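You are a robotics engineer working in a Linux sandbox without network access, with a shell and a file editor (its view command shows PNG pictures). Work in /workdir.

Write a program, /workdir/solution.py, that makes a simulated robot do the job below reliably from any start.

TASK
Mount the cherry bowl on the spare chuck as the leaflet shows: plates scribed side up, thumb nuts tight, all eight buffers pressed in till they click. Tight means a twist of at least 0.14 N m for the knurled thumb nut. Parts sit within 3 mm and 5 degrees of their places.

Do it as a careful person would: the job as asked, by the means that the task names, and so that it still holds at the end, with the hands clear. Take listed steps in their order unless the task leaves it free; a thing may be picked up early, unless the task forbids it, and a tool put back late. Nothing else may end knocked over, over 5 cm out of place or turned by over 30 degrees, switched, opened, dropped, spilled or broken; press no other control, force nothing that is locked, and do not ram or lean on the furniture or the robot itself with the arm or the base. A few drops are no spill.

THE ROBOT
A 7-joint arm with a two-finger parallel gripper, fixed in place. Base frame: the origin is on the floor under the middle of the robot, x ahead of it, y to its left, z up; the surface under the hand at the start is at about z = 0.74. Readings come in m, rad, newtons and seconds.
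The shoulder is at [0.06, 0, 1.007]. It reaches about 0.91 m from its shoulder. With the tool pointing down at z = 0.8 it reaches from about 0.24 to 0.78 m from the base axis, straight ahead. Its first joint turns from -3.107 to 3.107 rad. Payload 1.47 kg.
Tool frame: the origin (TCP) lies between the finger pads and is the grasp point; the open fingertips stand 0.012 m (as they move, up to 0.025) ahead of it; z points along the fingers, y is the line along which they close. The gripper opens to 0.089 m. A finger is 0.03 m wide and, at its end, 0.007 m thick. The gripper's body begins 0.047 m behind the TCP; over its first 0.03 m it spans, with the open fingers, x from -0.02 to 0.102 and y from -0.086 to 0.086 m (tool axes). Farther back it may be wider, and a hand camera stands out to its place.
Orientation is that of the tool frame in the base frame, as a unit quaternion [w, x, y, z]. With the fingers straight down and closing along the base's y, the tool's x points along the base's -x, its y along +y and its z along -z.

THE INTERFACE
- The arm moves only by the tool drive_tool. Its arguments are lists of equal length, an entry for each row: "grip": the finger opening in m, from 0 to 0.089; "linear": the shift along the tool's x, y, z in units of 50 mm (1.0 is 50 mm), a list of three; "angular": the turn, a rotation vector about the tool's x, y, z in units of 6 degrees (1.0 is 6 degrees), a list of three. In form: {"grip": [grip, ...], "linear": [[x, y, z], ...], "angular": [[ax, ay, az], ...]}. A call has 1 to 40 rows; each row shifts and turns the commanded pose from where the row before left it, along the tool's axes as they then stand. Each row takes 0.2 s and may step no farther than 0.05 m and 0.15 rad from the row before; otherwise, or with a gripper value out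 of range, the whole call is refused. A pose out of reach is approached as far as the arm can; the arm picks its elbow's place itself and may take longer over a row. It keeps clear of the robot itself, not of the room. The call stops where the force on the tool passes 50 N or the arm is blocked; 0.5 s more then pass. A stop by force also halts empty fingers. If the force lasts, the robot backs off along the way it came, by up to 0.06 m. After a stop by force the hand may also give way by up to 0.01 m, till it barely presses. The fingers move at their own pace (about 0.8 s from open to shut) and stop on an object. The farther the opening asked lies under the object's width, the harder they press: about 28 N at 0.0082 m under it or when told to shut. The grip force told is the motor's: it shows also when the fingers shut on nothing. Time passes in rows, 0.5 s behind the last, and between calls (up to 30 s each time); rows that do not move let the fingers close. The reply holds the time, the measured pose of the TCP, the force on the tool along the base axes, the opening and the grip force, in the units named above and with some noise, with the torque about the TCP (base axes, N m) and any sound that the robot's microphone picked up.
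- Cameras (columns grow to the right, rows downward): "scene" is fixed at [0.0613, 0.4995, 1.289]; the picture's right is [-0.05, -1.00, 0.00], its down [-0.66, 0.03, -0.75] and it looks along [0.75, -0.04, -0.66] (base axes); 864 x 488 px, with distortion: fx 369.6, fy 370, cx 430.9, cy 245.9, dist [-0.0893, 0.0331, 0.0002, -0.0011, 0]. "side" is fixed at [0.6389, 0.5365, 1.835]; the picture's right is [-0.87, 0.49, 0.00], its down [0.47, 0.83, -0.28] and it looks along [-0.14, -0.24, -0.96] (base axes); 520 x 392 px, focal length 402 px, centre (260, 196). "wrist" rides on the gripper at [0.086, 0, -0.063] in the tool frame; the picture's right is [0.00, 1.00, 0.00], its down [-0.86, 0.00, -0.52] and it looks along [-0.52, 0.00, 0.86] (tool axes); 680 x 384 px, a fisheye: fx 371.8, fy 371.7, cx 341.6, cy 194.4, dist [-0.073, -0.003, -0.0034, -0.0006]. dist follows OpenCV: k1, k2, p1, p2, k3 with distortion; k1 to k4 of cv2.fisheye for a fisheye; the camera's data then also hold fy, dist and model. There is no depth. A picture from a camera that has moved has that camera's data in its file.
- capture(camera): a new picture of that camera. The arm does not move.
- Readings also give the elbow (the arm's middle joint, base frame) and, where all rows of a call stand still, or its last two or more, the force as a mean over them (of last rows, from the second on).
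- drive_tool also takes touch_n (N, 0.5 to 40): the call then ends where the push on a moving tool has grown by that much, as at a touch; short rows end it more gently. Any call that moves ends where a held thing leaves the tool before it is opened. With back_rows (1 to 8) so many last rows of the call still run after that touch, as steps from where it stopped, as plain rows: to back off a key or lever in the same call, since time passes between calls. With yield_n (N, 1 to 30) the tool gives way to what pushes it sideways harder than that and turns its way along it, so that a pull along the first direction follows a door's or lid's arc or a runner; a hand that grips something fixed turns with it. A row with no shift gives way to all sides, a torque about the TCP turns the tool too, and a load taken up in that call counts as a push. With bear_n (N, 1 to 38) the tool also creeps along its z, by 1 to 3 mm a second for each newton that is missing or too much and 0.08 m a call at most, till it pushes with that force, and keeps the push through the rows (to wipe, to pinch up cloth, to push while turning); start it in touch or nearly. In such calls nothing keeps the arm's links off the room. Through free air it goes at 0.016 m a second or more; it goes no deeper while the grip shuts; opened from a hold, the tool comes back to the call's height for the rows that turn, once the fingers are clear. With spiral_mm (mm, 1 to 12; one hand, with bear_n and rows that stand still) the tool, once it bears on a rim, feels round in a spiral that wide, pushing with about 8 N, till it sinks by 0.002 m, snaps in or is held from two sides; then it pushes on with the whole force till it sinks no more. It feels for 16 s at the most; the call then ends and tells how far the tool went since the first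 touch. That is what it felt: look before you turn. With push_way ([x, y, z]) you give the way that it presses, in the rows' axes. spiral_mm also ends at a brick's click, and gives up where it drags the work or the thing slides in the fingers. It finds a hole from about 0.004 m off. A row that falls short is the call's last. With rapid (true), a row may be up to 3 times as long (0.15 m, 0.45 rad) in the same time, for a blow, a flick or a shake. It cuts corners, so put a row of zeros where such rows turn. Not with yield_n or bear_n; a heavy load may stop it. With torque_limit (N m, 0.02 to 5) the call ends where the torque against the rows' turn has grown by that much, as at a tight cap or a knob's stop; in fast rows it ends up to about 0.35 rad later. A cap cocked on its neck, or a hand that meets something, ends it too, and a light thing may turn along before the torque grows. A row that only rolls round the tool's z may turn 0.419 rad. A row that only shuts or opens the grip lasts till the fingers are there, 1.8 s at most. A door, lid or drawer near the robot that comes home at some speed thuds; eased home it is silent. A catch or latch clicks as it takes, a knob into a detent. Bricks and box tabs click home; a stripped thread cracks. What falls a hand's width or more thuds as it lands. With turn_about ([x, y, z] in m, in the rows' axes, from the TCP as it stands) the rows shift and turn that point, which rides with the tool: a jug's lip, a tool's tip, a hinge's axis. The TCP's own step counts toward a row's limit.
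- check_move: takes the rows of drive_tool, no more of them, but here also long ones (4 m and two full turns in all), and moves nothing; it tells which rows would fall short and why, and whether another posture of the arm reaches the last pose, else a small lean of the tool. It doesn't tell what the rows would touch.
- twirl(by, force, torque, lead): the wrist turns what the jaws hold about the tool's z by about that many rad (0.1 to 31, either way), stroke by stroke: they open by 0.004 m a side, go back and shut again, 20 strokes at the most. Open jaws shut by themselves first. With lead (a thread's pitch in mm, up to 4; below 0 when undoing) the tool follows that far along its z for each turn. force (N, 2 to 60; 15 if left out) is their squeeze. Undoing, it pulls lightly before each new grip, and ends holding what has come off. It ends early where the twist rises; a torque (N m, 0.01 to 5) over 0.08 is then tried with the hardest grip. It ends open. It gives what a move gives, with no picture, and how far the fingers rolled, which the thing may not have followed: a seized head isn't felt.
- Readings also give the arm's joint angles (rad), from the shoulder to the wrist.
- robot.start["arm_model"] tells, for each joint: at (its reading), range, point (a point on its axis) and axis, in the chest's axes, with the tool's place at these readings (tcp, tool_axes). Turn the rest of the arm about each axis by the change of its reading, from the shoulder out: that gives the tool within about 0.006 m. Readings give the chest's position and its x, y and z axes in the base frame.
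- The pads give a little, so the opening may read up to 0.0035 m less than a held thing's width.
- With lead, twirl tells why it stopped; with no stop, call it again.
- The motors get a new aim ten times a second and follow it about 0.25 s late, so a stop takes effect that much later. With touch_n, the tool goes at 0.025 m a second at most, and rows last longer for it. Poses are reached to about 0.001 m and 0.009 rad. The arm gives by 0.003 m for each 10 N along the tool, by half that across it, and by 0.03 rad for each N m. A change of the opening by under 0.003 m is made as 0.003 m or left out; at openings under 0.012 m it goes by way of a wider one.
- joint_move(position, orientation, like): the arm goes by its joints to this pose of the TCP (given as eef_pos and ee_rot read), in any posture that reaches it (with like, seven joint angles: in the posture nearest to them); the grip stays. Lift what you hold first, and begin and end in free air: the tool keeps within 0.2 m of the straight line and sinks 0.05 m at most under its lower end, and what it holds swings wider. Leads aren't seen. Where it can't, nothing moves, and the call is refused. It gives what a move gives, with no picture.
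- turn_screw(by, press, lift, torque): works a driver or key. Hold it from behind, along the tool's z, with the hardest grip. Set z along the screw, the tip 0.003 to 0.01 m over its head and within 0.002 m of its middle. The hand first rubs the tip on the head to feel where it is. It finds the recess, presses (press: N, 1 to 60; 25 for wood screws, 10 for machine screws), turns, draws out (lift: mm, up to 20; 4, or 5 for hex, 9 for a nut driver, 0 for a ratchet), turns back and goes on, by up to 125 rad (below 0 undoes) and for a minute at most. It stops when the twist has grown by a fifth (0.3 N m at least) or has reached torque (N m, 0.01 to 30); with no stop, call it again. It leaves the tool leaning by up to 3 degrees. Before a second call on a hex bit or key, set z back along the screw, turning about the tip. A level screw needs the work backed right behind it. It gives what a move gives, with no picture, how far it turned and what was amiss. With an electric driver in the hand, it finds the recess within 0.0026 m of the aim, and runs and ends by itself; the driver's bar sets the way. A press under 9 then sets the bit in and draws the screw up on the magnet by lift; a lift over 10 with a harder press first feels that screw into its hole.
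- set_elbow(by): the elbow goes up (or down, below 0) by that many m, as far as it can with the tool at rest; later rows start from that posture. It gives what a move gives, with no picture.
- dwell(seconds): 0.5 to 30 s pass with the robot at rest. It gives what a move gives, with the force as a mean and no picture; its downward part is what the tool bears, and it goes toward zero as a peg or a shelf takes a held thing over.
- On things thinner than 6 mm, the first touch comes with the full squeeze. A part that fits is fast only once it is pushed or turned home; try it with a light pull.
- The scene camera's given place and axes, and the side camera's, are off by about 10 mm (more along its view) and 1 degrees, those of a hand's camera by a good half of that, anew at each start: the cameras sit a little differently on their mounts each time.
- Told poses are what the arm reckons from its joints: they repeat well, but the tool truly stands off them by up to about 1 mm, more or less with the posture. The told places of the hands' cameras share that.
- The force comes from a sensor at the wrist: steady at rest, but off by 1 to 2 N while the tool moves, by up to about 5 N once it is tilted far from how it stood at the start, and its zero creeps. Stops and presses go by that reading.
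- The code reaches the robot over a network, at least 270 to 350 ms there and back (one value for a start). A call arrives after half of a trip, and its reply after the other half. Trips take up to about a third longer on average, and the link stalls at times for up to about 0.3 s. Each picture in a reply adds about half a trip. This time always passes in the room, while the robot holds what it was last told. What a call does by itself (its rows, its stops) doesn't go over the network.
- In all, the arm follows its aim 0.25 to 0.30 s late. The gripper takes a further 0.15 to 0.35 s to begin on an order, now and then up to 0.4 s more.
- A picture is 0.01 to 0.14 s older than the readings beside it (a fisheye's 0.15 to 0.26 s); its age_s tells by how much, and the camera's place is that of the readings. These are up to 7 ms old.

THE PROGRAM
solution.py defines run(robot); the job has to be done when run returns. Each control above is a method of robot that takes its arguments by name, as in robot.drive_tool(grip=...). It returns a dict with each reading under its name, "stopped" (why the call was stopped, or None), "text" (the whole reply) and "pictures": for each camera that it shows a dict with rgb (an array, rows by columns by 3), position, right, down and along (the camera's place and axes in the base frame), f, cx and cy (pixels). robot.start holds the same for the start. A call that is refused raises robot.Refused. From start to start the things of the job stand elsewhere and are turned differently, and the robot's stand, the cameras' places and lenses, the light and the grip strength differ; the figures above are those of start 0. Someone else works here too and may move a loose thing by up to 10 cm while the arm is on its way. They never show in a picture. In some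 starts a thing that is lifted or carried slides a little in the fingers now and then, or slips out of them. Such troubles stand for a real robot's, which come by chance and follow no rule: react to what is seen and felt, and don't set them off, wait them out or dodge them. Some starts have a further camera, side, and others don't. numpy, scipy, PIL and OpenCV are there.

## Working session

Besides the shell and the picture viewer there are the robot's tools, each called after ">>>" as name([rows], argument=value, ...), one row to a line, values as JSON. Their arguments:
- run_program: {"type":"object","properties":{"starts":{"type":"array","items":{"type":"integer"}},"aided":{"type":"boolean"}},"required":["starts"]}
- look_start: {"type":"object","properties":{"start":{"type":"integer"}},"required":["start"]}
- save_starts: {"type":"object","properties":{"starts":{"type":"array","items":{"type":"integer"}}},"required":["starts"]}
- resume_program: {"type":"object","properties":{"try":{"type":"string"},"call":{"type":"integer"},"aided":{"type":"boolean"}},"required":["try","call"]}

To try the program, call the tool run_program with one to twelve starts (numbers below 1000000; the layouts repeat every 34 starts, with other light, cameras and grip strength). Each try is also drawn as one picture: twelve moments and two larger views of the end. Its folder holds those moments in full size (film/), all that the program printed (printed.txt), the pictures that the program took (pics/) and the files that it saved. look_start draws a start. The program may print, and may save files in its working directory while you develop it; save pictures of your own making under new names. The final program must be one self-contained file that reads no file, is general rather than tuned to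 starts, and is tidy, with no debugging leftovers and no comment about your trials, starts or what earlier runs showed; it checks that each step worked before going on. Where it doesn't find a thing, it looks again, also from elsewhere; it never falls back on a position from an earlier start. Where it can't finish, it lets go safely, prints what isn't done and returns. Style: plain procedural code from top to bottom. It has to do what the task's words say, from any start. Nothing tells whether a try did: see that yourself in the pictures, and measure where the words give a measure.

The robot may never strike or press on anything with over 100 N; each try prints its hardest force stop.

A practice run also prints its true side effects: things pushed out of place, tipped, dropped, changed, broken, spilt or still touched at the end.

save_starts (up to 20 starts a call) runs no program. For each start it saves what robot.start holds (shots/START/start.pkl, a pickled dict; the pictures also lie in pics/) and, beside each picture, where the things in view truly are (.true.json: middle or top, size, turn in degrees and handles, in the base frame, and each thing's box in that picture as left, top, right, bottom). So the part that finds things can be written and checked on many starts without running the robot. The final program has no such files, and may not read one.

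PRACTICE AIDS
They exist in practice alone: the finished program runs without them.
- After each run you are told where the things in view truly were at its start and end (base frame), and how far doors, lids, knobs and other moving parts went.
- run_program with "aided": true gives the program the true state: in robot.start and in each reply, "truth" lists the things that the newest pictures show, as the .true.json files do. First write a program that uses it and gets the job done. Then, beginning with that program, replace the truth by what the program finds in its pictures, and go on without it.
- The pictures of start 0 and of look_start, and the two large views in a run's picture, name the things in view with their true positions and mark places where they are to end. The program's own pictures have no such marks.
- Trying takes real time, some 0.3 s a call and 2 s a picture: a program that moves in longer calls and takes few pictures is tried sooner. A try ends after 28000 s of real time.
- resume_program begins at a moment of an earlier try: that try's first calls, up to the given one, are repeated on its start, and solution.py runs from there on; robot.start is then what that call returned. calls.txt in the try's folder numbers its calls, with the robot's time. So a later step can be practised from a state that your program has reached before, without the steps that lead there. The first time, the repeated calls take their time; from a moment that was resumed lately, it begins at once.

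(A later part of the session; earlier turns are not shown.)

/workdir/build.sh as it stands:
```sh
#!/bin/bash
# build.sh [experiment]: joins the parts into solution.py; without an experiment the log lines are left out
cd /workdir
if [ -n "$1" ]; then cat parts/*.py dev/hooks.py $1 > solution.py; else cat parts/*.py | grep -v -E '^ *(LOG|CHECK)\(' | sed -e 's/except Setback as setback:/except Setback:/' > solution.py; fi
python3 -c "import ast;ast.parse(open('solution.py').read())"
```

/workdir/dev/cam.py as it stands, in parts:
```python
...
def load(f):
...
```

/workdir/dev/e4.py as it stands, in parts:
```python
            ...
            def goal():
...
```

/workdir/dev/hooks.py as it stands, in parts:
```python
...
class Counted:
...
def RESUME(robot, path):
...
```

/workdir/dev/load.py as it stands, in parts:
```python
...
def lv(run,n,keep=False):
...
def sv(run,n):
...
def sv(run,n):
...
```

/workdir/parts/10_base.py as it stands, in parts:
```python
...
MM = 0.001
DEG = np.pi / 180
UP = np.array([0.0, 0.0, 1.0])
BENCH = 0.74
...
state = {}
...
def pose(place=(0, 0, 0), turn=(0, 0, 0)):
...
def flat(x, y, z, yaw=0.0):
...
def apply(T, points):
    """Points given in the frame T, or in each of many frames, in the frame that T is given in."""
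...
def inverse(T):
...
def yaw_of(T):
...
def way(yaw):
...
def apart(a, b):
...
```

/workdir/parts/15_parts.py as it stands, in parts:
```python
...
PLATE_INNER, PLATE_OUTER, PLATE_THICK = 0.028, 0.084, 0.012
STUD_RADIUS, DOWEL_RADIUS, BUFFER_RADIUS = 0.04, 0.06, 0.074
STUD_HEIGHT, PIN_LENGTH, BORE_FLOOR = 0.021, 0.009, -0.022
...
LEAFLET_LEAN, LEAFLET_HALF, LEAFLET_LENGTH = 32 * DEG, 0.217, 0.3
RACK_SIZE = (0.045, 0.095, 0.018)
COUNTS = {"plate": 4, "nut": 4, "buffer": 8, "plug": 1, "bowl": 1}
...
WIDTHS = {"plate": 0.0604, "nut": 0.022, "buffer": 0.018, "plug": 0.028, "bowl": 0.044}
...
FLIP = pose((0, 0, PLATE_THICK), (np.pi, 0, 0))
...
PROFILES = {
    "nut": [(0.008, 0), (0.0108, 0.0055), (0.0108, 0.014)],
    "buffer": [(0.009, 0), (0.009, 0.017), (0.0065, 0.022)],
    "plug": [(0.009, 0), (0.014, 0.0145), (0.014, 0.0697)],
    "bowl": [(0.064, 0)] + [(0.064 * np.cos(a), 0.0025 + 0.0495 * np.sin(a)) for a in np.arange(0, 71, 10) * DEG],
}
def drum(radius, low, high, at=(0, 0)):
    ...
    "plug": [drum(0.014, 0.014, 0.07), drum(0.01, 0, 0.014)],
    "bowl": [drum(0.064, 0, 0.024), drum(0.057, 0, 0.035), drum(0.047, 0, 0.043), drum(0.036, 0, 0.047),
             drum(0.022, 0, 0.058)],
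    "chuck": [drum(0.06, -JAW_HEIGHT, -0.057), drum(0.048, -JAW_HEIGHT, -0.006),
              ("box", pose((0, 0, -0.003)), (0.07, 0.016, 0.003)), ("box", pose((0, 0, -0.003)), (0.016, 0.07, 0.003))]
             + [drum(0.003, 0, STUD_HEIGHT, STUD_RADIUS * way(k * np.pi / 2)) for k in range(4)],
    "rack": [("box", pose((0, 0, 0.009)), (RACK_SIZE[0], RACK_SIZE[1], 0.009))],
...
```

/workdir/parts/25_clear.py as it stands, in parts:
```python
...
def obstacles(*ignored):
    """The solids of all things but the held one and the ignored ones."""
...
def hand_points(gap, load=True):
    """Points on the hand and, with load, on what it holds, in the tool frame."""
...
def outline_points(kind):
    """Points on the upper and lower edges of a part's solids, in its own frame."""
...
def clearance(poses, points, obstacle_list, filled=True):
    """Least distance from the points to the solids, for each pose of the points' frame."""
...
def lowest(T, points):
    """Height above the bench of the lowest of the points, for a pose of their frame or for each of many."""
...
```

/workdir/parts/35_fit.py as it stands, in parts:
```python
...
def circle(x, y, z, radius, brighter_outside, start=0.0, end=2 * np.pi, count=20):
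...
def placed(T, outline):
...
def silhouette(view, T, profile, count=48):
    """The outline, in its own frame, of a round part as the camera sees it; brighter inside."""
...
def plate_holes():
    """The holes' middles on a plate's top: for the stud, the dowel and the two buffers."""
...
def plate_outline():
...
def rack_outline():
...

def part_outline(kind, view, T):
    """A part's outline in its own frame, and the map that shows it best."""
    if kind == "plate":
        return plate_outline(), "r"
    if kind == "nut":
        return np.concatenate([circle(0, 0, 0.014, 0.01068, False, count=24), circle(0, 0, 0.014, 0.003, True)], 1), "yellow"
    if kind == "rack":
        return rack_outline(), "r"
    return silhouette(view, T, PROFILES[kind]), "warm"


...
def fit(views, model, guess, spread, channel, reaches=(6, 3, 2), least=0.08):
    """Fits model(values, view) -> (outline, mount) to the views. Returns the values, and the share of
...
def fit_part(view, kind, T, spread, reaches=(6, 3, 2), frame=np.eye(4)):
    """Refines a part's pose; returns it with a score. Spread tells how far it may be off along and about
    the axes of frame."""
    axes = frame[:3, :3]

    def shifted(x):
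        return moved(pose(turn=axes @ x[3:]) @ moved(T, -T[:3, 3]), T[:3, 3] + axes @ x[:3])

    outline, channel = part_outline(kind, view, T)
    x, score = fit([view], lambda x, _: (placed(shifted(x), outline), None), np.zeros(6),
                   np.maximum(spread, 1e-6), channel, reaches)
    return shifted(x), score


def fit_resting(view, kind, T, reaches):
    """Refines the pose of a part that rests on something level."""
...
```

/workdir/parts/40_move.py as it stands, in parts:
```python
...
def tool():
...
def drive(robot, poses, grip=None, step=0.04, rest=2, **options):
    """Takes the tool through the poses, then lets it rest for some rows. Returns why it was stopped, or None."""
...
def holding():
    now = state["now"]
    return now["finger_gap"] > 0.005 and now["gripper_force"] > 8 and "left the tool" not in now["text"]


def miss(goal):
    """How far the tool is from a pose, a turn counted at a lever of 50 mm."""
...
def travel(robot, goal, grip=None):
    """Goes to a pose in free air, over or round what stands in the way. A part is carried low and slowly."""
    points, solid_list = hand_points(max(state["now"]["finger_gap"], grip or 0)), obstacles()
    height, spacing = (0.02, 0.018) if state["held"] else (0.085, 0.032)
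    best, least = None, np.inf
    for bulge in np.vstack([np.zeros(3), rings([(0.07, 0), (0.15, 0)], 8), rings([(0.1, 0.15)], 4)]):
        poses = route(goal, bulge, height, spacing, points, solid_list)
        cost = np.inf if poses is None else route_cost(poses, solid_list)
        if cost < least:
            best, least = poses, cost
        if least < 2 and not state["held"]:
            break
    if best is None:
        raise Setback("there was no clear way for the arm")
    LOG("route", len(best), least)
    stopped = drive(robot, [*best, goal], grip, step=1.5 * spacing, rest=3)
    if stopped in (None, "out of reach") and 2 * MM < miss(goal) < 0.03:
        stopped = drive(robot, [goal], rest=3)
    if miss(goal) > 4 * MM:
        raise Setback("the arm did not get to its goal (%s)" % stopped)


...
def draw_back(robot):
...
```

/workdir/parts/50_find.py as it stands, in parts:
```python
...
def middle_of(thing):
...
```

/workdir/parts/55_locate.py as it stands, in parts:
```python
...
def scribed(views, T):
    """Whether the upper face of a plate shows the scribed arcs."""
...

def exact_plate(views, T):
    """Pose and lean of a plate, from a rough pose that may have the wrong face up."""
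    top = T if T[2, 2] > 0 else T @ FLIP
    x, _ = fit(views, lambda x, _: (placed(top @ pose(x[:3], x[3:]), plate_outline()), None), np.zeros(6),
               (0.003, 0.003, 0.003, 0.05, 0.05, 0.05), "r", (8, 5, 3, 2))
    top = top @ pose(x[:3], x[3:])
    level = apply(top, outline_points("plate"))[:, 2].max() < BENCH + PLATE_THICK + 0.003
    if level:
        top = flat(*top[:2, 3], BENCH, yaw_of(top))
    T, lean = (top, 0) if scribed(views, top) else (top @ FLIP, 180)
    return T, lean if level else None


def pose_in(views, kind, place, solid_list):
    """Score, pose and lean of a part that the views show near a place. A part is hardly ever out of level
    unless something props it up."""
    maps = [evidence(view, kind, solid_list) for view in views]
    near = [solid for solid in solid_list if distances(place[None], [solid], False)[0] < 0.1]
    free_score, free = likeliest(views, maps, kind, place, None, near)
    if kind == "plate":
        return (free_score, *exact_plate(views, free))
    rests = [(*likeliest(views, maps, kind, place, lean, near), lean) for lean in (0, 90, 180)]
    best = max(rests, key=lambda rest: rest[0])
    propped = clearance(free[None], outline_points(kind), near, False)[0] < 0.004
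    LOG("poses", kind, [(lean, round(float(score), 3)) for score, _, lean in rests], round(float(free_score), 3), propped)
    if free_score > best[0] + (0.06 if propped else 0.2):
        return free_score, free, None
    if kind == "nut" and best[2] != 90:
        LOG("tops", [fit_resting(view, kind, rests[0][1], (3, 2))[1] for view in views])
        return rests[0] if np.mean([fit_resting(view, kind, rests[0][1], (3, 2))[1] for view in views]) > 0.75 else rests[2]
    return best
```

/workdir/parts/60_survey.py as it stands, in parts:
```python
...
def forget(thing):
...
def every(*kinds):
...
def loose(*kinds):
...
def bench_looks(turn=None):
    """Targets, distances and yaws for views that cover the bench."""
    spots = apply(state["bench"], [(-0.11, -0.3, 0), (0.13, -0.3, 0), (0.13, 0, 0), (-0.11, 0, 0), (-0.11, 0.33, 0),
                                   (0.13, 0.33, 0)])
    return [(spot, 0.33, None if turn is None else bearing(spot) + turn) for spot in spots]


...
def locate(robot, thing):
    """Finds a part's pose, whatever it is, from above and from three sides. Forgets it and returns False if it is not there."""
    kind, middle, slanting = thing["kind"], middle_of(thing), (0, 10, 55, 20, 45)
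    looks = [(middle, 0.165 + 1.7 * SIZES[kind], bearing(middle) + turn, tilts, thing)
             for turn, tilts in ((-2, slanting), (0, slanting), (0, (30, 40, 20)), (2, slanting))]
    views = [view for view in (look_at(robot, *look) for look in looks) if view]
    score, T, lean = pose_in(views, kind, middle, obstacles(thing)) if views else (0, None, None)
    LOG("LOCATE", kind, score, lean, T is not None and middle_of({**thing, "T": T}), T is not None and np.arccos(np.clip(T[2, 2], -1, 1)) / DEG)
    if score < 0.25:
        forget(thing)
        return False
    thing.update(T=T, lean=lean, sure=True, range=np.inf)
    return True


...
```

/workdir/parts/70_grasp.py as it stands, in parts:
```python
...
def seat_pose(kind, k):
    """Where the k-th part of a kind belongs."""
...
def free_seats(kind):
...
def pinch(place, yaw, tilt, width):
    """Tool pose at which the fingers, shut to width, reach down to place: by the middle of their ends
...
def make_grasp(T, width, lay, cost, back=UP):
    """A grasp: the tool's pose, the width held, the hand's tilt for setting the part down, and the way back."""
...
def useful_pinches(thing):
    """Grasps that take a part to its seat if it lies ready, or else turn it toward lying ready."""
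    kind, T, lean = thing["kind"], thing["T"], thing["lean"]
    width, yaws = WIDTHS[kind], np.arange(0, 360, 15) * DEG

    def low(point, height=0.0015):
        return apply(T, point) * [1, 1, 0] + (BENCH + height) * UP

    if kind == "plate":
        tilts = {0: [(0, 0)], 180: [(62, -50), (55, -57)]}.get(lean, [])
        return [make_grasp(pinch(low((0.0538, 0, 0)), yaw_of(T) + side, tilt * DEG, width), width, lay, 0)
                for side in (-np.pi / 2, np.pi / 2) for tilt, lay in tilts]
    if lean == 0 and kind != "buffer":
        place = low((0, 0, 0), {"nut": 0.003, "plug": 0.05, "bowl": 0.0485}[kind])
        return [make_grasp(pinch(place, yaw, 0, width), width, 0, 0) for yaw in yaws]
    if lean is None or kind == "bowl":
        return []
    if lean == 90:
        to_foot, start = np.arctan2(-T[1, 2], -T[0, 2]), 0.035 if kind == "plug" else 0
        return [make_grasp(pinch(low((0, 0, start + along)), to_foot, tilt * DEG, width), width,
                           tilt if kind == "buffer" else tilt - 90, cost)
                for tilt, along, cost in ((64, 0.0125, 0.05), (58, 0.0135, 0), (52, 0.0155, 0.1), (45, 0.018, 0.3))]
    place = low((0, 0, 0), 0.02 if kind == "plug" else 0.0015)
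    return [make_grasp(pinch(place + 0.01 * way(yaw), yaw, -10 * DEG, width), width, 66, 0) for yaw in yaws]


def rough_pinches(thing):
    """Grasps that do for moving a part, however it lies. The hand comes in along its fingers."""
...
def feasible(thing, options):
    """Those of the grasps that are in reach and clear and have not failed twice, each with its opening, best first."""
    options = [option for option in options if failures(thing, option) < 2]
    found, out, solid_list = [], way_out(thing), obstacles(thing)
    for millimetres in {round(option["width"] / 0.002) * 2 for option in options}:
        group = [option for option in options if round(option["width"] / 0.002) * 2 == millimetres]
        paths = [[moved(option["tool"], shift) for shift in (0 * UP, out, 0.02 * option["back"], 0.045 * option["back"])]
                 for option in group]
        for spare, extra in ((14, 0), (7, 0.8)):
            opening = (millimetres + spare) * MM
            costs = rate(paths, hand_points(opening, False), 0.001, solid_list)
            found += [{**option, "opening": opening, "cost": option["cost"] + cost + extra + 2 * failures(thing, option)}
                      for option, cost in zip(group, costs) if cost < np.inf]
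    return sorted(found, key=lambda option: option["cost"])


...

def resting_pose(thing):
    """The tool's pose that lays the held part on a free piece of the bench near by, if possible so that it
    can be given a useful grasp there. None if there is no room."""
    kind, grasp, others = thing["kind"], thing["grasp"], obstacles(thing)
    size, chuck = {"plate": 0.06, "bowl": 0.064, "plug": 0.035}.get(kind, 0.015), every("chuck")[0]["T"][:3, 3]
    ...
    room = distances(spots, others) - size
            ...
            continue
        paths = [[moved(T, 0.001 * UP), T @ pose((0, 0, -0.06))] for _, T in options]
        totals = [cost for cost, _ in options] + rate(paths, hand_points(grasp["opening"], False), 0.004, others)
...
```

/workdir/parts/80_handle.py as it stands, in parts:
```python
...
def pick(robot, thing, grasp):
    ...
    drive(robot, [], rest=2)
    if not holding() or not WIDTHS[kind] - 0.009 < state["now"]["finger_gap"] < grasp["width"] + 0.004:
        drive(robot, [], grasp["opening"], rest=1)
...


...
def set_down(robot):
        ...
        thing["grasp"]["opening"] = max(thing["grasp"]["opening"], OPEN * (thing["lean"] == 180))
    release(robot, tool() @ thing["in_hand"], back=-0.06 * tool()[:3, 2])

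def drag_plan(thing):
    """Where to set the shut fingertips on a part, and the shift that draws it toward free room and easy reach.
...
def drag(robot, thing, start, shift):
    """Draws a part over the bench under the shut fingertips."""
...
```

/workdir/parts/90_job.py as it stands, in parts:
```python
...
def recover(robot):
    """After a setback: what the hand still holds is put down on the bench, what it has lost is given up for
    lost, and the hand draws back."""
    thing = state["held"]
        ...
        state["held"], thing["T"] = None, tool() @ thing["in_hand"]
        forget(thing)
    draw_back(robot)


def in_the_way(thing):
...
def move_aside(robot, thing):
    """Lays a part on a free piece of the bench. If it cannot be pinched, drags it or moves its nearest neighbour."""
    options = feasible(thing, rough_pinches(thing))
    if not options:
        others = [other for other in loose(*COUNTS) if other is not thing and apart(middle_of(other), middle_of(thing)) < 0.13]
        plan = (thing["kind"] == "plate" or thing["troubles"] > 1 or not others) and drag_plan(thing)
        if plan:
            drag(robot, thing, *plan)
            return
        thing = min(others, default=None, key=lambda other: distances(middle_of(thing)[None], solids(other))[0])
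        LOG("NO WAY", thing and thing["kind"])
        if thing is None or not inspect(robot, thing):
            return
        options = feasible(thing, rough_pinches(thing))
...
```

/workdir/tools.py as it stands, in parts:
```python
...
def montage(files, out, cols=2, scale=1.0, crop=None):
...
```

```bash
cd /workdir && cp -r parts tmp/parts_029 && python3 - <<'E'
def sub(path, a, b):
    s=open(path).read(); assert s.count(a)==1, (path,a,s.count(a)); open(path,'w').write(s.replace(a,b))
# dowels, bowl's foot
sub('parts/15_parts.py','''             + [drum(0.003, 0, STUD_HEIGHT, STUD_RADIUS * way(k * np.pi / 2)) for k in range(4)],''',
'''             + [drum(0.003, 0, height, radius * way(k * np.pi / 2)) for k in range(4)
                for radius, height in ((STUD_RADIUS, STUD_HEIGHT), (DOWEL_RADIUS, 0.01))],''')
sub('parts/15_parts.py','''RACK_SIZE =''','''BOWL_RIM, BOWL_WALL, BOWL_HEIGHT = 0.064, 0.006, 0.058
RACK_SIZE =''')
sub('parts/15_parts.py','''    "bowl": [(0.064, 0)] + [(0.064 * np.cos(a), 0.0025 + 0.0495 * np.sin(a)) for a in np.arange(0, 71, 10) * DEG],''',
'''    "bowl": [(BOWL_RIM, 0), (0.022, BOWL_HEIGHT)]
            + [(BOWL_RIM * np.cos(a), 0.0025 + 0.0495 * np.sin(a)) for a in np.arange(0, 71, 10) * DEG],''')
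sub('parts/15_parts.py','''[drum(0.064, 0, 0.024), drum''','''[drum(BOWL_RIM, 0, 0.024), drum''')
sub('parts/15_parts.py','''drum(0.022, 0, 0.058)],''','''drum(0.022, 0, BOWL_HEIGHT)],''')
# travel
sub('parts/40_move.py','''    stopped = drive(robot, [*best, goal], grip, step=1.5 * spacing, rest=3)
    if stopped in (None, "out of reach") and 2 * MM < miss(goal) < 0.03:
        stopped = drive(robot, [goal], rest=3)
''','''    tight = clearance(goal[None], points, solid_list)[0] < 0.008
    stopped = drive(robot, [best[0], *best, best[-1], best[-1] if tight else goal], grip, step=1.5 * spacing, rest=3)
    if stopped in (None, "out of reach") and miss(goal) > 2 * MM and min(miss(goal), miss(best[-1])) < 0.03:
        stopped = drive(robot, [goal], rest=3, touch_n=6)
''')
sub('parts/40_move.py','''over or round what stands in the way. A part is carried low and slowly."""''','''over or round what stands in the way. A part is carried low and slowly.
    Where the goal is close beside something, the hand feels its way down."""''')
sub('parts/70_grasp.py','0.045 * option["back"]','0.04 * option["back"]')
# recover
sub('parts/90_job.py','''        forget(thing)
    draw_back(robot)
''','''        forget(thing)
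        drive(robot, [], thing["grasp"]["opening"], rest=1)
    draw_back(robot)
''')
sub('parts/90_job.py','lost, and the hand draws back.','lost, and the hand opens and draws back.')
# plug's pad
sub('parts/35_fit.py','''def part_outline(kind, view, T):
    """A part's outline in its own frame, and the map that shows it best."""
    if kind == "plate":
        return plate_outline(), "r"
    if kind == "nut":
        return np.concatenate([circle(0, 0, 0.014, 0.01068, False, count=24), circle(0, 0, 0.014, 0.003, True)], 1), "yellow"
    if kind == "rack":
        return rack_outline(), "r"
    return silhouette(view, T, PROFILES[kind]), "warm"
''','''def part_outlines(kind, view, T):
    """The outlines, in its own frame, by which a part may be known, each with the map that shows it best."""
    if kind in ("plate", "rack"):
        return [(plate_outline() if kind == "plate" else rack_outline(), "r")]
    if kind == "nut":
        top = [circle(0, 0, 0.014, 0.01068, False, count=24), circle(0, 0, 0.014, 0.003, True)]
        return [(np.concatenate(top, 1), "yellow")]
    pad = [(circle(0, 0, 0.07, 0.014, True, count=32), "g")] if kind == "plug" else []
    return [(silhouette(view, T, PROFILES[kind]), "warm")] + pad
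''')
sub('parts/35_fit.py','''    outline, channel = part_outline(kind, view, T)
    x, score = fit([view], lambda x, _: (placed(shifted(x), outline), None), np.zeros(6),
                   np.maximum(spread, 1e-6), channel, reaches)
''','''    x, score = max((fit([view], lambda x, _: (placed(shifted(x), outline), None), np.zeros(6), np.maximum(spread, 1e-6),
                        channel, reaches) for outline, channel in part_outlines(kind, view, T)), key=lambda one: one[1])
''')
# plates by their edges
s=open('parts/55_locate.py').read()
a=s.index('def exact_plate'); b=s.index('def pose_in')
s=s[:a]+'''def exact_plate(views, rough):
    """Score, pose and lean of a plate, from a rough pose that may have the wrong face up. Near the chuck,
    the plate is also looked for on and over the free seats."""
    starts, fits = [rough if rough[2, 2] > 0 else rough @ FLIP], []
    if apart(rough[:3, 3], seat_pose("plate", 0)[:3, 3]) < 0.17:
        starts += [seat_pose("plate", k) @ flat(0, -STUD_RADIUS * turn, height, turn) for k in free_seats("plate")
                   for turn, height in ((0, 0), (0, 0.011), (0.15, 0.008), (-0.15, 0.008), (0, STUD_HEIGHT))]
    for start in starts:
        x, score = fit(views, lambda x, _: (placed(start @ pose(x[:3], x[3:]), plate_outline()), None), np.zeros(6),
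                       (0.003, 0.003, 0.003, 0.05, 0.05, 0.05), "r", (8, 5, 3, 2))
        fits.append((score, start @ pose(x[:3], x[3:])))
    score, top = max(fits, key=lambda one: one[0])
    level = apply(top, outline_points("plate"))[:, 2].max() < BENCH + PLATE_THICK + 0.003
    if level:
        top = flat(*top[:2, 3], BENCH, yaw_of(top))
    T, lean = (top, 0) if scribed(views, top) else (top @ FLIP, 180)
    return score, T, lean if level else None


'''+s[b:]
s=s.replace('return (free_score, *exact_plate(views, free))','return exact_plate(views, free)')
open('parts/55_locate.py','w').write(s)
sub('parts/60_survey.py','''    if score < 0.25:
        forget(thing)
        return False
    thing.update(T=T, lean=lean, sure=True, range=np.inf)
    return True
''','''    if score < (0.3 if kind == "plate" else 0.16):
        forget(thing)
        return False
    thing.update(T=T, lean=lean, sure=True, range=np.inf)
    for k in free_seats(kind) if kind == "plate" else []:
        if np.abs(apply(T, plate_holes()) - apply(seat_pose(kind, k), plate_holes())).max() < 3 * MM:
            thing.update(T=seat_pose(kind, k), seat=k)
    return thing["seat"] is None
''')
sub('parts/60_survey.py','''    """Finds a part's pose, whatever it is, from above and from three sides. Forgets it and returns False if it is not there."""''',
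'''    """Finds a part's pose, whatever it is, from above and from three sides. Returns False if it is not there,
    and forgets it then, or if it is a plate that has fallen home onto its seat."""''')
sub('parts/60_survey.py','''    spots = apply(state["bench"], [(-0.11, -0.3, 0), (0.13, -0.3, 0), (0.13, 0, 0), (-0.11, 0, 0), (-0.11, 0.33, 0),
                                   (0.13, 0.33, 0)])
''','''    spots = apply(state["bench"], [(0.13, -0.3, 0), (-0.11, -0.33, 0), (-0.11, -0.08, 0), (0.13, 0, 0), (-0.11, 0.17, 0),
                                   (-0.11, 0.42, 0), (0.13, 0.35, 0)])
''')
# bowl turned over
sub('parts/70_grasp.py','''    if lean is None or kind == "bowl":
        return []
''','''    if kind == "bowl" and T[2, 2] < 0:
        return [make_grasp(T @ pose(turn=(np.pi, 0, 0)) @ pinch(0.06 * way(yaw) - 0.013 * UP, yaw + side, tilt * DEG, BOWL_WALL),
                           BOWL_WALL, lay, cost)
                for yaw in yaws for side in (-np.pi / 2, np.pi / 2) for tilt, lay, cost in ((-55, 80, 0), (-45, 85, 0.3))]
    if lean is None or kind == "bowl":
        return []
''')
sub('parts/70_grasp.py','T @ pose((0, 0, -0.06))]','T @ pose((0, 0, -back_off(kind)))]')
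sub('parts/70_grasp.py','''def resting_pose(''','''def back_off(kind):
    """How far the hand draws back from a part that it has set down and that may tip over."""
    return 0.11 if kind == "bowl" else 0.06


def resting_pose(''')
sub('parts/80_handle.py','back=-0.06 * tool()[:3, 2]','back=-back_off(thing["kind"]) * tool()[:3, 2]')
sub('parts/80_handle.py','not WIDTHS[kind] - 0.009 < state','not min(WIDTHS[kind], grasp["width"]) - 0.009 < state')
sub('parts/40_move.py','now["finger_gap"] > 0.005 and','now["finger_gap"] > 0.003 and')
sub('parts/90_job.py','''    options = feasible(thing, rough_pinches(thing))
    if not options:
        others = [other for other in loose(*COUNTS) if other is not thing and apart(middle_of(other), middle_of(thing)) < 0.13]
        plan = (thing["kind"] == "plate" or thing["troubles"] > 1 or not others) and drag_plan(thing)
        if plan:
            drag(robot, thing, *plan)
            return
''','''    options = feasible(thing, rough_pinches(thing))
    others = [other for other in loose(*COUNTS) if other is not thing and apart(middle_of(other), middle_of(thing)) < 0.13]
    if thing["kind"] == "plate" and thing["lean"] is not None:
        plan = (not options or options[0]["cost"] > 1.5) and drag_plan(thing)
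    else:
        plan = not options and (thing["troubles"] > 1 or not others) and drag_plan(thing)
    if plan:
        drag(robot, thing, *plan)
        return
    if not options:
''')
sub('parts/90_job.py','If it cannot be pinched, drags it or moves its nearest neighbour.','If it cannot well be pinched, drags it or moves its nearest neighbour.')
E
ls runs/029_start54/c05* runs/029_start61/c022*; cat > dev/t11.py <<'E'
exec(open('/workdir/dev/load.py').read())
import time
def LOG(*a): print(*a)
sv('029_start54',118); views=[lv('029_start54',n) for n in range(115,119)]
th=every('bowl')[0]; r=pose_in(views,'bowl',middle_of(th),obstacles(th)); print(r)
th.update(T=r[1],lean=r[2]); gs=feasible(th,useful_pinches(th)); print(len(gs),[round(g['cost'],2) for g in gs[:5]])
g=gs[0]; print(g); th.update(in_hand=inverse(g['tool'])@th['T'],grasp=g); state['held']=th; t0=time.time()
G=resting_pose(th); print(G,G@th['in_hand'],time.time()-t0, lowest(G,hand_points(0.006,False)))
for n in (72,77):
    sv('029_start61',n); views=[lv('029_start61',k) for k in range(n-3,n+1)]
    th=state['things'][-1]; t0=time.time(); r=pose_in(views,'plate',middle_of(th),obstacles(th)); print(r[0],r[2],time.time()-t0,(apply(r[1],plate_holes())-apply(seat_pose('plate',2),plate_holes()))*1000)
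for run in ('029_start55','029_start56','029_start57'):
    sn=0
    for l in open(f'/workdir/runs/{run}/log.txt'):
        w=l.split()
        if w[2:3]==['snap']: sn=int(w[3])
        if w[2:4] in(['hover','bowl'],['seated','bowl'],['PART','bowl']):
            v=sv(run,sn); th=every('bowl')[0]; T,s=fit_resting(v,'bowl',th['T'],(8,4,2)); print(l.strip(),'->',(T-th['T'])[:2,3]*1000,s)
E
python3 dev/t11.py
```

```text
runs/029_start54/c0502.pkl
runs/029_start54/c0512.pkl
runs/029_start54/c0533.pkl
runs/029_start54/c0544.pkl
runs/029_start54/c0555.pkl
runs/029_start54/c0568.pkl
runs/029_start54/c0581.pkl
runs/029_start54/c0594.pkl
runs/029_start61/c0221.pkl
poses bowl [(0, 0.118), (90, 0.149), (180, 0.543)] 0.544 True
(np.float64(0.5434184242307413), array([[-0.4603,  0.8877,  0.    ,  0.5017],
       [ 0.8877,  0.4603, -0.    ,  0.2651],
       [-0.    ,  0.    , -1.    ,  0.798 ],
       [ 0.    ,  0.    ,  0.    ,  1.    ]]), 180)
94 [np.float64(0.11), np.float64(0.15), np.float64(0.16), np.float64(0.16), np.float64(0.17)]
{'tool': array([[-0.1232,  0.9766,  0.176 ,  0.5578],
       [ 0.5602,  0.2149, -0.8   ,  0.2895],
       [-0.8192,  0.    , -0.5736,  0.8116],
       [ 0.    ,  0.    ,  0.    ,  1.    ]]), 'width': 0.006, 'lay': 1.3962634015954636, 'cost': np.float64(0.11486300844890658), 'back': array([0., 0., 1.]), 'opening': 0.02}
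[[-0.0302  0.9848 -0.171   0.5683]
 [ 0.171   0.1736  0.9698  0.1677]
 [ 0.9848  0.     -0.1736  0.7836]
 [ 0.      0.      0.      1.    ]] [[-0.1363  0.983  -0.1228  0.5061]
 [-0.7176 -0.0125  0.6964  0.1749]
 [ 0.683   0.183   0.7071  0.7849]
 [ 0.      0.      0.      1.    ]] 0.4043135643005371 0.0020022018361175453
arcs [0.0038 0.0182 0.0596 0.0754]
0.6007604562737643 None 9.630005121231079 [[ 0.1633  0.2529  0.3552]
 [ 0.1699 -0.1481  0.2693]
 [ 0.7401 -0.3066  0.3206]
 [-0.3947 -0.3251  0.1462]]
arcs [0.0637 0.2709 0.2518 0.    ]
0.6158038147138964 None 8.1923246383667 [[0.7657 1.0044 0.3568]
 [0.7728 0.5829 0.2958]
 [1.3726 0.4165 0.2512]
 [0.1789 0.3967 0.2894]]
1908 #474 PART bowl [0.5049, -0.335, 0.79] 0 direct -> [-0.7612  0.7766] 0.9791666666666666
1914 #476 hover bowl 0.2626 0.8125 -> [ 0.0808 -0.2568] 0.8333333333333334
1950 #489 seated bowl [-0.6873, -0.1511, 0.168] [-0.0, 0.0, 0.0] 0.6875 -> [-0.6593 -0.1617] 0.6666666666666666
2070 #512 PART bowl [0.5293, 0.1448, 0.79] 0 direct -> [ 0.0074 -0.6169] 1.0
2075 #514 hover bowl 0.0483 0.8936 -> [0.0301 0.0303] 0.8723404255319149
2111 #527 seated bowl [-0.9452, -1.2456, -0.0128] [0.0, 0.0, -0.0] 0.7708 -> [-0.9585 -1.2522] 0.7708333333333334
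1855 #457 PART bowl [0.2884, -0.1862, 0.79] 0 direct -> [ 0.4436 -0.6745] 1.0
1860 #459 hover bowl 0.6129 0.8958 -> [-0.4302 -0.392 ] 0.8958333333333334
1895 #472 seated bowl [-1.1492, -0.9271, -0.2219] [0.0, 0.0, -0.0] 0.6667 -> [-1.1722 -0.8583] 0.625
```

```bash
cd /workdir && sed -i 's/((-55, 80, 0), (-45, 85, 0.3))/((-57, 76, 0), (-47, 80, 0.3))/' parts/70_grasp.py && cat > dev/full.py <<'E'
_run0, _know0 = run, get_to_know
def get_to_know(robot):
    if robot.start["time"] > 0:
        import glob as _g
        paths = [l.strip() for l in open("/workdir/dev/resume.txt") if l.strip()]
        path = min(paths, key=lambda p: np.abs(np.array(_pk.load(open(p, "rb"))["state"]["now"]["eef_pos"]) - robot.start["eef_pos"]).max())
        RESUME(robot, path); LOG("RESUMED", path)
    else:
        _know0(robot)
def run(robot):
    _run0(Counted(robot))
E
ls runs/029_start59/c04[67]* runs/029_start54/c004*; printf '%s\n' /workdir/runs/029_start54/c0512.pkl /workdir/runs/029_start61/c0221.pkl /workdir/runs/029_start59/c0478.pkl > dev/resume.txt; ./build.sh dev/full.py
```

```text
runs/029_start54/c0049.pkl
runs/029_start59/c0473.pkl
runs/029_start59/c0478.pkl
```

>>> resume_program(try="029_start54", call=512)

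```text
start 54: the program ran to its end; ended at 2172 s after 54 calls; force stops 1, the hardest at 50 N; side effects: none; picture: runs/030_start54/film.png
truly, at the start (base frame, m): quarter plate middle [0.224, 0.332, 0.746], turned -132.0 degrees; quarter plate middle [0.302, 0.472, 0.746], turned -28.0 degrees; quarter plate middle [0.144, 0.483, 0.746], turned 164.0 degrees; quarter plate middle [0.106, 0.63, 0.746], turned -65.0 degrees; padded support plug middle [0.319, 0.17, 0.775], turned 68.0 degrees; upturned cherry bowl middle [0.504, 0.19, 0.769], turned -109.0 degrees; knurled thumb nut middle [-0.018, 0.703, 0.747], turned -163.0 degrees; knurled thumb nut middle [0.022, 0.495, 0.747], turned 17.0 degrees; knurled thumb nut middle [0.224, 0.696, 0.747], turned 144.0 degrees; knurled thumb nut middle [0.269, 0.758, 0.747], turned 174.0 degrees; rubber buffer middle [0.372, 0.231, 0.749], turned 25.0 degrees; rubber buffer middle [0.525, 0.044, 0.749], turned 47.0 degrees; rubber buffer middle [0.588, 0.047, 0.749], turned 121.0 degrees; rubber buffer middle [0.314, 0.332, 0.749], turned -36.0 degrees; rubber buffer middle [0.739, 0.313, 0.749], turned -157.0 degrees; rubber buffer middle [0.325, 0.248, 0.749], turned 21.0 degrees
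truly, at the end (base frame, m): quarter plate middle [0.347, 0.364, 0.812], turned -135.0 degrees; quarter plate middle [0.42, 0.439, 0.812], turned 45.0 degrees; quarter plate middle [0.347, 0.438, 0.812], turned 136.0 degrees; quarter plate middle [0.42, 0.365, 0.812], turned -45.0 degrees; padded support plug middle [0.383, 0.401, 0.819], turned 84.0 degrees; upturned cherry bowl middle [0.383, 0.401, 0.847], turned 138.0 degrees; knurled thumb nut middle [0.412, 0.43, 0.825], turned 146.0 degrees; knurled thumb nut middle [0.355, 0.43, 0.825], turned 124.0 degrees; knurled thumb nut middle [0.412, 0.373, 0.825], turned 90.0 degrees; rubber buffer middle [0.315, 0.429, 0.824], turned 178.0 degrees; rubber buffer middle [0.452, 0.373, 0.824], turned -28.0 degrees; rubber buffer middle [0.355, 0.333, 0.824], turned -107.0 degrees; rubber buffer middle [0.412, 0.47, 0.824], turned 145.0 degrees; rubber buffer middle [0.452, 0.43, 0.824], turned -10.0 degrees; rubber buffer middle [0.316, 0.373, 0.824], turned -152.0 degrees; rubber buffer middle [0.355, 0.47, 0.824], turned 106.0 degrees
The bowl is mounted.
```

```bash
cd /workdir && W=230 ./LL 030_start54 512 600 | grep -v -E "route|snap" | cut -c1-210; cat > dev/t11.py <<'E'
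exec(open('/workdir/dev/load.py').read())
from PIL import Image
fs=sorted(glob.glob('/workdir/runs/030_start54/film/*'))
print(fs)
tools.montage([np.array(Image.open(f).convert('RGB')) for f in fs[3:12]],'/workdir/tmp/m.png',3,0.6)
E
python3 dev/t11.py
```

```text
1986 #512 RESUMED /workdir/runs/029_start54/c0512.pkl
1986 #513 drive 39 [0.4615, 0.3314, 0.9249] F [0.3, -0.1, -0.2] gap 0.0888 0.1 
1996 #515 drive 15 [0.4951, 0.2403, 0.9056] F [0.4, -0.1, -0.2] gap 0.0888 0.1 
2001 #517 drive 23 [0.5155, 0.3095, 0.9057] F [0.6, -0.4, -0.1] gap 0.0888 0.1 
2007 #519 drive 17 [0.4686, 0.278, 0.9117] F [0.5, -0.3, -0.5] gap 0.0888 0.0 
2012 #521 drive 23 [0.4443, 0.299, 0.9056] F [0.5, -0.3, -0.3] gap 0.0888 0.0 
2018 #522 poses bowl [(0, 0.121), (90, 0.158), (180, 0.539)] 0.537 True
2018 #522 LOCATE bowl 0.5388 180 [0.5017, 0.2651, 0.748] 180.0
2018 #523 drive 39 [0.5118, 0.2232, 0.9034] F [0.6, -0.4, -0.2] gap 0.0888 0.1 
2034 #525 drive 23 [0.5358, 0.2917, 0.9035] F [0.5, -0.3, -0.2] gap 0.0888 0.0 
2040 #527 drive 17 [0.4875, 0.2628, 0.9092] F [0.3, -0.4, -0.4] gap 0.0888 0.1 
2046 #529 drive 23 [0.4633, 0.2846, 0.904] F [0.7, -0.4, -0.1] gap 0.0888 0.1 
2052 #530 poses bowl [(0, 0.12), (90, 0.148), (180, 0.541)] 0.54 True
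2052 #530 LOCATE bowl 0.5414 180 [0.5016, 0.265, 0.748] 180.0
2052 #530 PART bowl [0.5016, 0.265, 0.748] 180 direct
2052 #531 drive 24 [0.5579, 0.2879, 0.8508] F [0.2, -0.6, -0.2] gap 0.0196 0.0 
2064 #532 drive 3 {'touch_n': 4} [0.5588, 0.2876, 0.8107] F [0.5, -0.6, -0.2] gap 0.0196 0.1 
2067 #533 drive 1 [0.559, 0.2875, 0.8116] F [0.8, -1.5, 2.0] gap 0.0081 28.1 
2068 #534 drive 2 [0.559, 0.2875, 0.8116] F [1.1, -1.6, 2.3] gap 0.0081 27.9 
2070 #535 drive 6 {'touch_n': 20} [0.5583, 0.2879, 0.8313] F [0.4, -0.3, -0.9] gap 0.0078 27.7 
2072 #536 drive 40 [0.568, 0.1669, 0.8043] F [-0.1, 0.0, -1.2] gap 0.0078 27.7 
2083 #537 drive 10 {'touch_n': 2} [0.5687, 0.1668, 0.7817] F [0.1, 0.2, -1.1] gap 0.0078 27.8 
2086 #538 drive 1 [0.5686, 0.1669, 0.7816] F [0.1, 0.0, -0.5] gap 0.0196 0.0 
2088 #539 drive 10 [0.5871, 0.0615, 0.8087] F [-0.4, 0.1, -0.3] gap 0.0196 0.1 
2090 #540 drive 23 [0.5263, 0.1288, 0.8783] F [-0.1, 0.1, -0.1] gap 0.0888 0.1 
2096 #541 drive 23 [0.5063, 0.1683, 0.9722] F [0.1, -0.2, -0.3] gap 0.0888 0.1 
2101 #543 drive 23 [0.5363, 0.2341, 0.973] F [0.4, -0.4, -0.2] gap 0.0888 0.0 
2108 #545 drive 21 [0.4611, 0.1969, 0.9737] F [0.3, -0.5, -0.5] gap 0.0888 0.1 
2113 #547 drive 25 [0.4642, 0.2337, 0.9722] F [-0.1, -0.3, -0.4] gap 0.0888 0.0 
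2120 #548 poses bowl [(0, 0.684), (90, 0.168), (180, 0.156)] 0.693 False
2120 #548 LOCATE bowl 0.6841 0 [0.4833, 0.123, 0.79] 0.0
2120 #549 drive 17 [0.4672, 0.0823, 0.8691] F [0.0, -0.3, -0.5] gap 0.0888 0.1 
2129 #550 PART bowl [0.4835, 0.1226, 0.79] 0 direct
2129 #551 drive 19 [0.4836, 0.1226, 0.8525] F [-0.1, 0.1, -0.3] gap 0.0577 0.1 
2135 #552 hover bowl 0.4012 0.9375
2135 #553 drive 4 {'touch_n': 4} [0.4832, 0.1226, 0.8114] F [0.1, -0.1, -0.2] gap 0.0577 0.0 
2138 #554 drive 1 [0.4832, 0.1225, 0.8116] F [0.1, -0.2, -0.3] gap 0.0451 28.1 
2140 #555 drive 2 [0.4832, 0.1225, 0.8116] F [0.1, -0.3, -0.3] gap 0.0451 28.0 
2142 #556 drive 6 {'touch_n': 20} [0.4829, 0.1221, 0.8325] F [0.0, 0.0, -1.1] gap 0.0451 27.9 
2144 #557 drive 31 [0.3834, 0.4007, 0.9358] F [0.0, -0.3, -1.0] gap 0.0451 28.1 
2154 #558 drive 4 [0.3849, 0.4008, 0.9325] F [0.1, -0.2, -1.1] gap 0.0451 28.1 
2156 #559 drive 18 {'touch_n': 4} [0.3835, 0.4017, 0.89] F [-0.3, -0.2, -0.1] gap 0.0451 27.6 ["stopped in row 17 TOUCH]
2160 #559 touch [-0.5129, 0.6856, 0.4]
2160 #560 drive 8 {'bear_n': 5, 'yield_n': 1.5} [0.3843, 0.4022, 0.8898] F [0.4, 0.1, 4.5] gap 0.0451 27.6 
2162 #560 bear [0.2871, 1.1856, 0.2]
2162 #561 drive 8 {'bear_n': 15, 'yield_n': 2} [0.3845, 0.4022, 0.8895] F [-0.6, -2.3, 14.4] gap 0.0451 27.9 
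2165 #562 drive 4 {'bear_n': 1, 'yield_n': 1} [0.3833, 0.4001, 0.8899] F [1.7, 0.3, 2.1] gap 0.0451 27.4 
2166 #563 drive 1 [0.3821, 0.4004, 0.8885] F [0.2, -0.2, -0.2] gap 0.0585 0.0 
2168 #564 drive 6 [0.3823, 0.3998, 0.9332] F [0.2, -0.2, -0.3] gap 0.0585 0.1 
2170 #565 seated bowl [-0.46, -0.1088, -0.2202] [0.0, 0.0, 0.0] 0.6875
2170 #566 drive 5 [0.3824, 0.3997, 0.9941] F [0.1, 0.1, -0.4] gap 0.0585 0.0 
['/workdir/runs/030_start54/film/00_0s.png', '/workdir/runs/030_start54/film/01_39s.png', '/workdir/runs/030_start54/film/02_93s.png', '/workdir/runs/030_start54/film/03_158s.png', '/workdir/runs/030_start54/film/04_233s.png', '/workdir/runs/030_start54/film/05_338s.png', '/workdir/runs/030_start54/film/06_643s.png', '/workdir/runs/030_start54/film/07_1007s.png', '/workdir/runs/030_start54/film/08_1335s.png', '/workdir/runs/030_start54/film/09_1574s.png', '/workdir/runs/030_start54/film/10_1943s.png', '/workdir/runs/030_start54/film/11_2172s.png']
```

View /workdir/tmp/m.png

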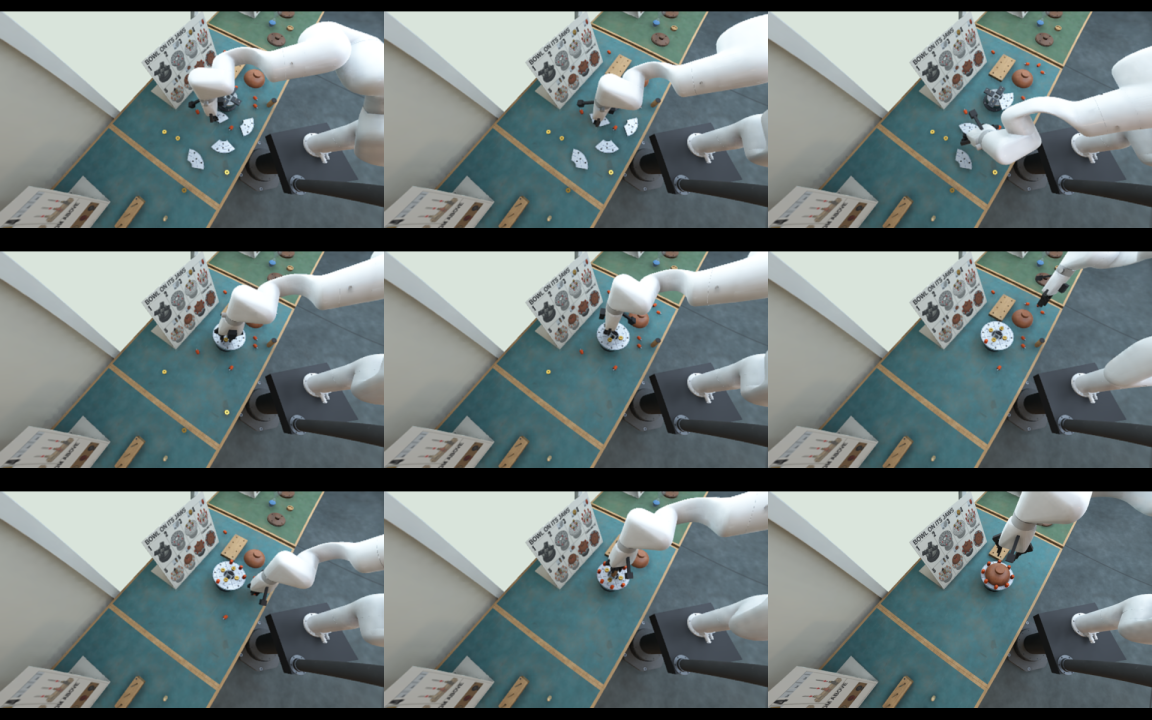

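>>> resume_program(try="029_start59", call=478)

```text
start 59: the program ran to its end; ended at 2028 s after 37 calls; force stops 0; side effects: none; picture: runs/031_start59/film.png
truly, at the start (base frame, m): quarter plate middle [0.401, 0.17, 0.746], turned -114.0 degrees; quarter plate middle [0.449, 0.492, 0.746], turned -74.0 degrees; quarter plate middle [0.232, 0.529, 0.746], turned 166.0 degrees; quarter plate middle [0.265, 0.287, 0.746], turned -132.0 degrees; padded support plug middle [0.727, 0.249, 0.775], turned -3.0 degrees; upturned cherry bowl middle [0.592, -0.02, 0.769], turned -58.0 degrees; knurled thumb nut middle [0.095, 0.466, 0.747], turned -140.0 degrees; knurled thumb nut middle [0.17, 0.625, 0.747], turned 119.0 degrees; knurled thumb nut middle [0.131, 0.576, 0.747], turned -86.0 degrees; knurled thumb nut middle [0.324, 0.622, 0.747], turned 74.0 degrees; rubber buffer middle [0.657, 0.148, 0.749], turned 98.0 degrees; rubber buffer middle [0.355, 0.391, 0.749], turned -54.0 degrees; rubber buffer middle [0.574, 0.192, 0.749], turned 176.0 degrees; rubber buffer middle [0.47, 0.233, 0.749], turned 126.0 degrees; rubber buffer middle [0.572, 0.406, 0.749], turned 178.0 degrees; rubber buffer middle [0.562, 0.269, 0.749], turned 109.0 degrees
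truly, at the end (base frame, m): quarter plate middle [0.418, 0.294, 0.812], turned -135.0 degrees; quarter plate middle [0.417, 0.368, 0.812], turned 135.0 degrees; quarter plate middle [0.491, 0.367, 0.812], turned 46.0 degrees; quarter plate middle [0.492, 0.294, 0.812], turned -46.0 degrees; padded support plug middle [0.454, 0.331, 0.819], turned 43.0 degrees; upturned cherry bowl middle [0.453, 0.33, 0.847], turned -12.0 degrees; knurled thumb nut middle [0.426, 0.302, 0.825], turned 149.0 degrees; knurled thumb nut middle [0.483, 0.302, 0.825], turned 68.0 degrees; knurled thumb nut middle [0.483, 0.359, 0.825], turned -136.0 degrees; knurled thumb nut middle [0.426, 0.359, 0.825], turned 39.0 degrees; rubber buffer middle [0.386, 0.302, 0.824], turned -176.0 degrees; rubber buffer middle [0.482, 0.399, 0.824], turned 117.0 degrees; rubber buffer middle [0.386, 0.359, 0.824], turned 139.0 degrees; rubber buffer middle [0.483, 0.262, 0.824], turned 82.0 degrees; rubber buffer middle [0.426, 0.4, 0.824], turned 93.0 degrees; rubber buffer middle [0.523, 0.359, 0.824], turned -19.0 degrees
The bowl is mounted.
```

```bash
cd /workdir; ls runs | tail -4; cat dev/resume.txt; grep -c "" solution.py
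```

```text
029_start62
029_start65
030_start54
031_start59
/workdir/runs/029_start54/c0512.pkl
/workdir/runs/029_start61/c0221.pkl
/workdir/runs/029_start59/c0478.pkl
1872
```

>>> resume_program(try="029_start61", call=221)

```text
start 61: the program ran to its end; ended at 2823 s after 538 calls; force stops 1, the hardest at 62 N; side effects: none; picture: runs/032_start61/film.png
truly, at the start (base frame, m): quarter plate middle [0.448, 0.129, 0.746], turned 0.0 degrees; quarter plate middle [0.421, 0.434, 0.746], turned 135.0 degrees; quarter plate middle [0.522, 0.269, 0.746], turned 16.0 degrees; quarter plate middle [0.685, 0.374, 0.746], turned 102.0 degrees; padded support plug middle [0.429, -0.148, 0.775], turned -6.0 degrees; upturned cherry bowl middle [0.437, -0.345, 0.769], turned -40.0 degrees; knurled thumb nut middle [0.494, 0.033, 0.747], turned 50.0 degrees; knurled thumb nut middle [0.639, 0.448, 0.747], turned 17.0 degrees; knurled thumb nut middle [0.617, 0.179, 0.747], turned 56.0 degrees; knurled thumb nut middle [0.759, 0.214, 0.747], turned 90.0 degrees; rubber buffer middle [0.426, -0.086, 0.749], turned 64.0 degrees; rubber buffer middle [0.534, -0.147, 0.749], turned -128.0 degrees; rubber buffer middle [0.356, -0.146, 0.749], turned -85.0 degrees; rubber buffer middle [0.493, -0.199, 0.749], turned 71.0 degrees; rubber buffer middle [0.633, 0.07, 0.749], turned 58.0 degrees; rubber buffer middle [0.611, -0.389, 0.749], turned 41.0 degrees
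truly, at the end (base frame, m): quarter plate middle [0.555, 0.015, 0.812], turned 90.0 degrees; quarter plate middle [0.503, -0.037, 0.812], turned -179.0 degrees; quarter plate middle [0.607, -0.037, 0.812], turned 0.0 degrees; quarter plate middle [0.555, -0.09, 0.812], turned -91.0 degrees; padded support plug middle [0.554, -0.037, 0.819], turned 39.0 degrees; upturned cherry bowl middle [0.554, -0.037, 0.847], turned -10.0 degrees; knurled thumb nut middle [0.555, 0.003, 0.825], turned 40.0 degrees; knurled thumb nut middle [0.515, -0.037, 0.825], turned -34.0 degrees; knurled thumb nut middle [0.595, -0.037, 0.825], turned 21.0 degrees; knurled thumb nut middle [0.555, -0.077, 0.825], turned -84.0 degrees; rubber buffer middle [0.583, 0.031, 0.824], turned 71.0 degrees; rubber buffer middle [0.527, 0.031, 0.824], turned 95.0 degrees; rubber buffer middle [0.527, -0.106, 0.824], turned -106.0 degrees; rubber buffer middle [0.623, -0.065, 0.824], turned -64.0 degrees; rubber buffer middle [0.487, -0.009, 0.824], turned 137.0 degrees; rubber buffer middle [0.623, -0.009, 0.824], turned -117.0 degrees
The bowl is mounted.
```

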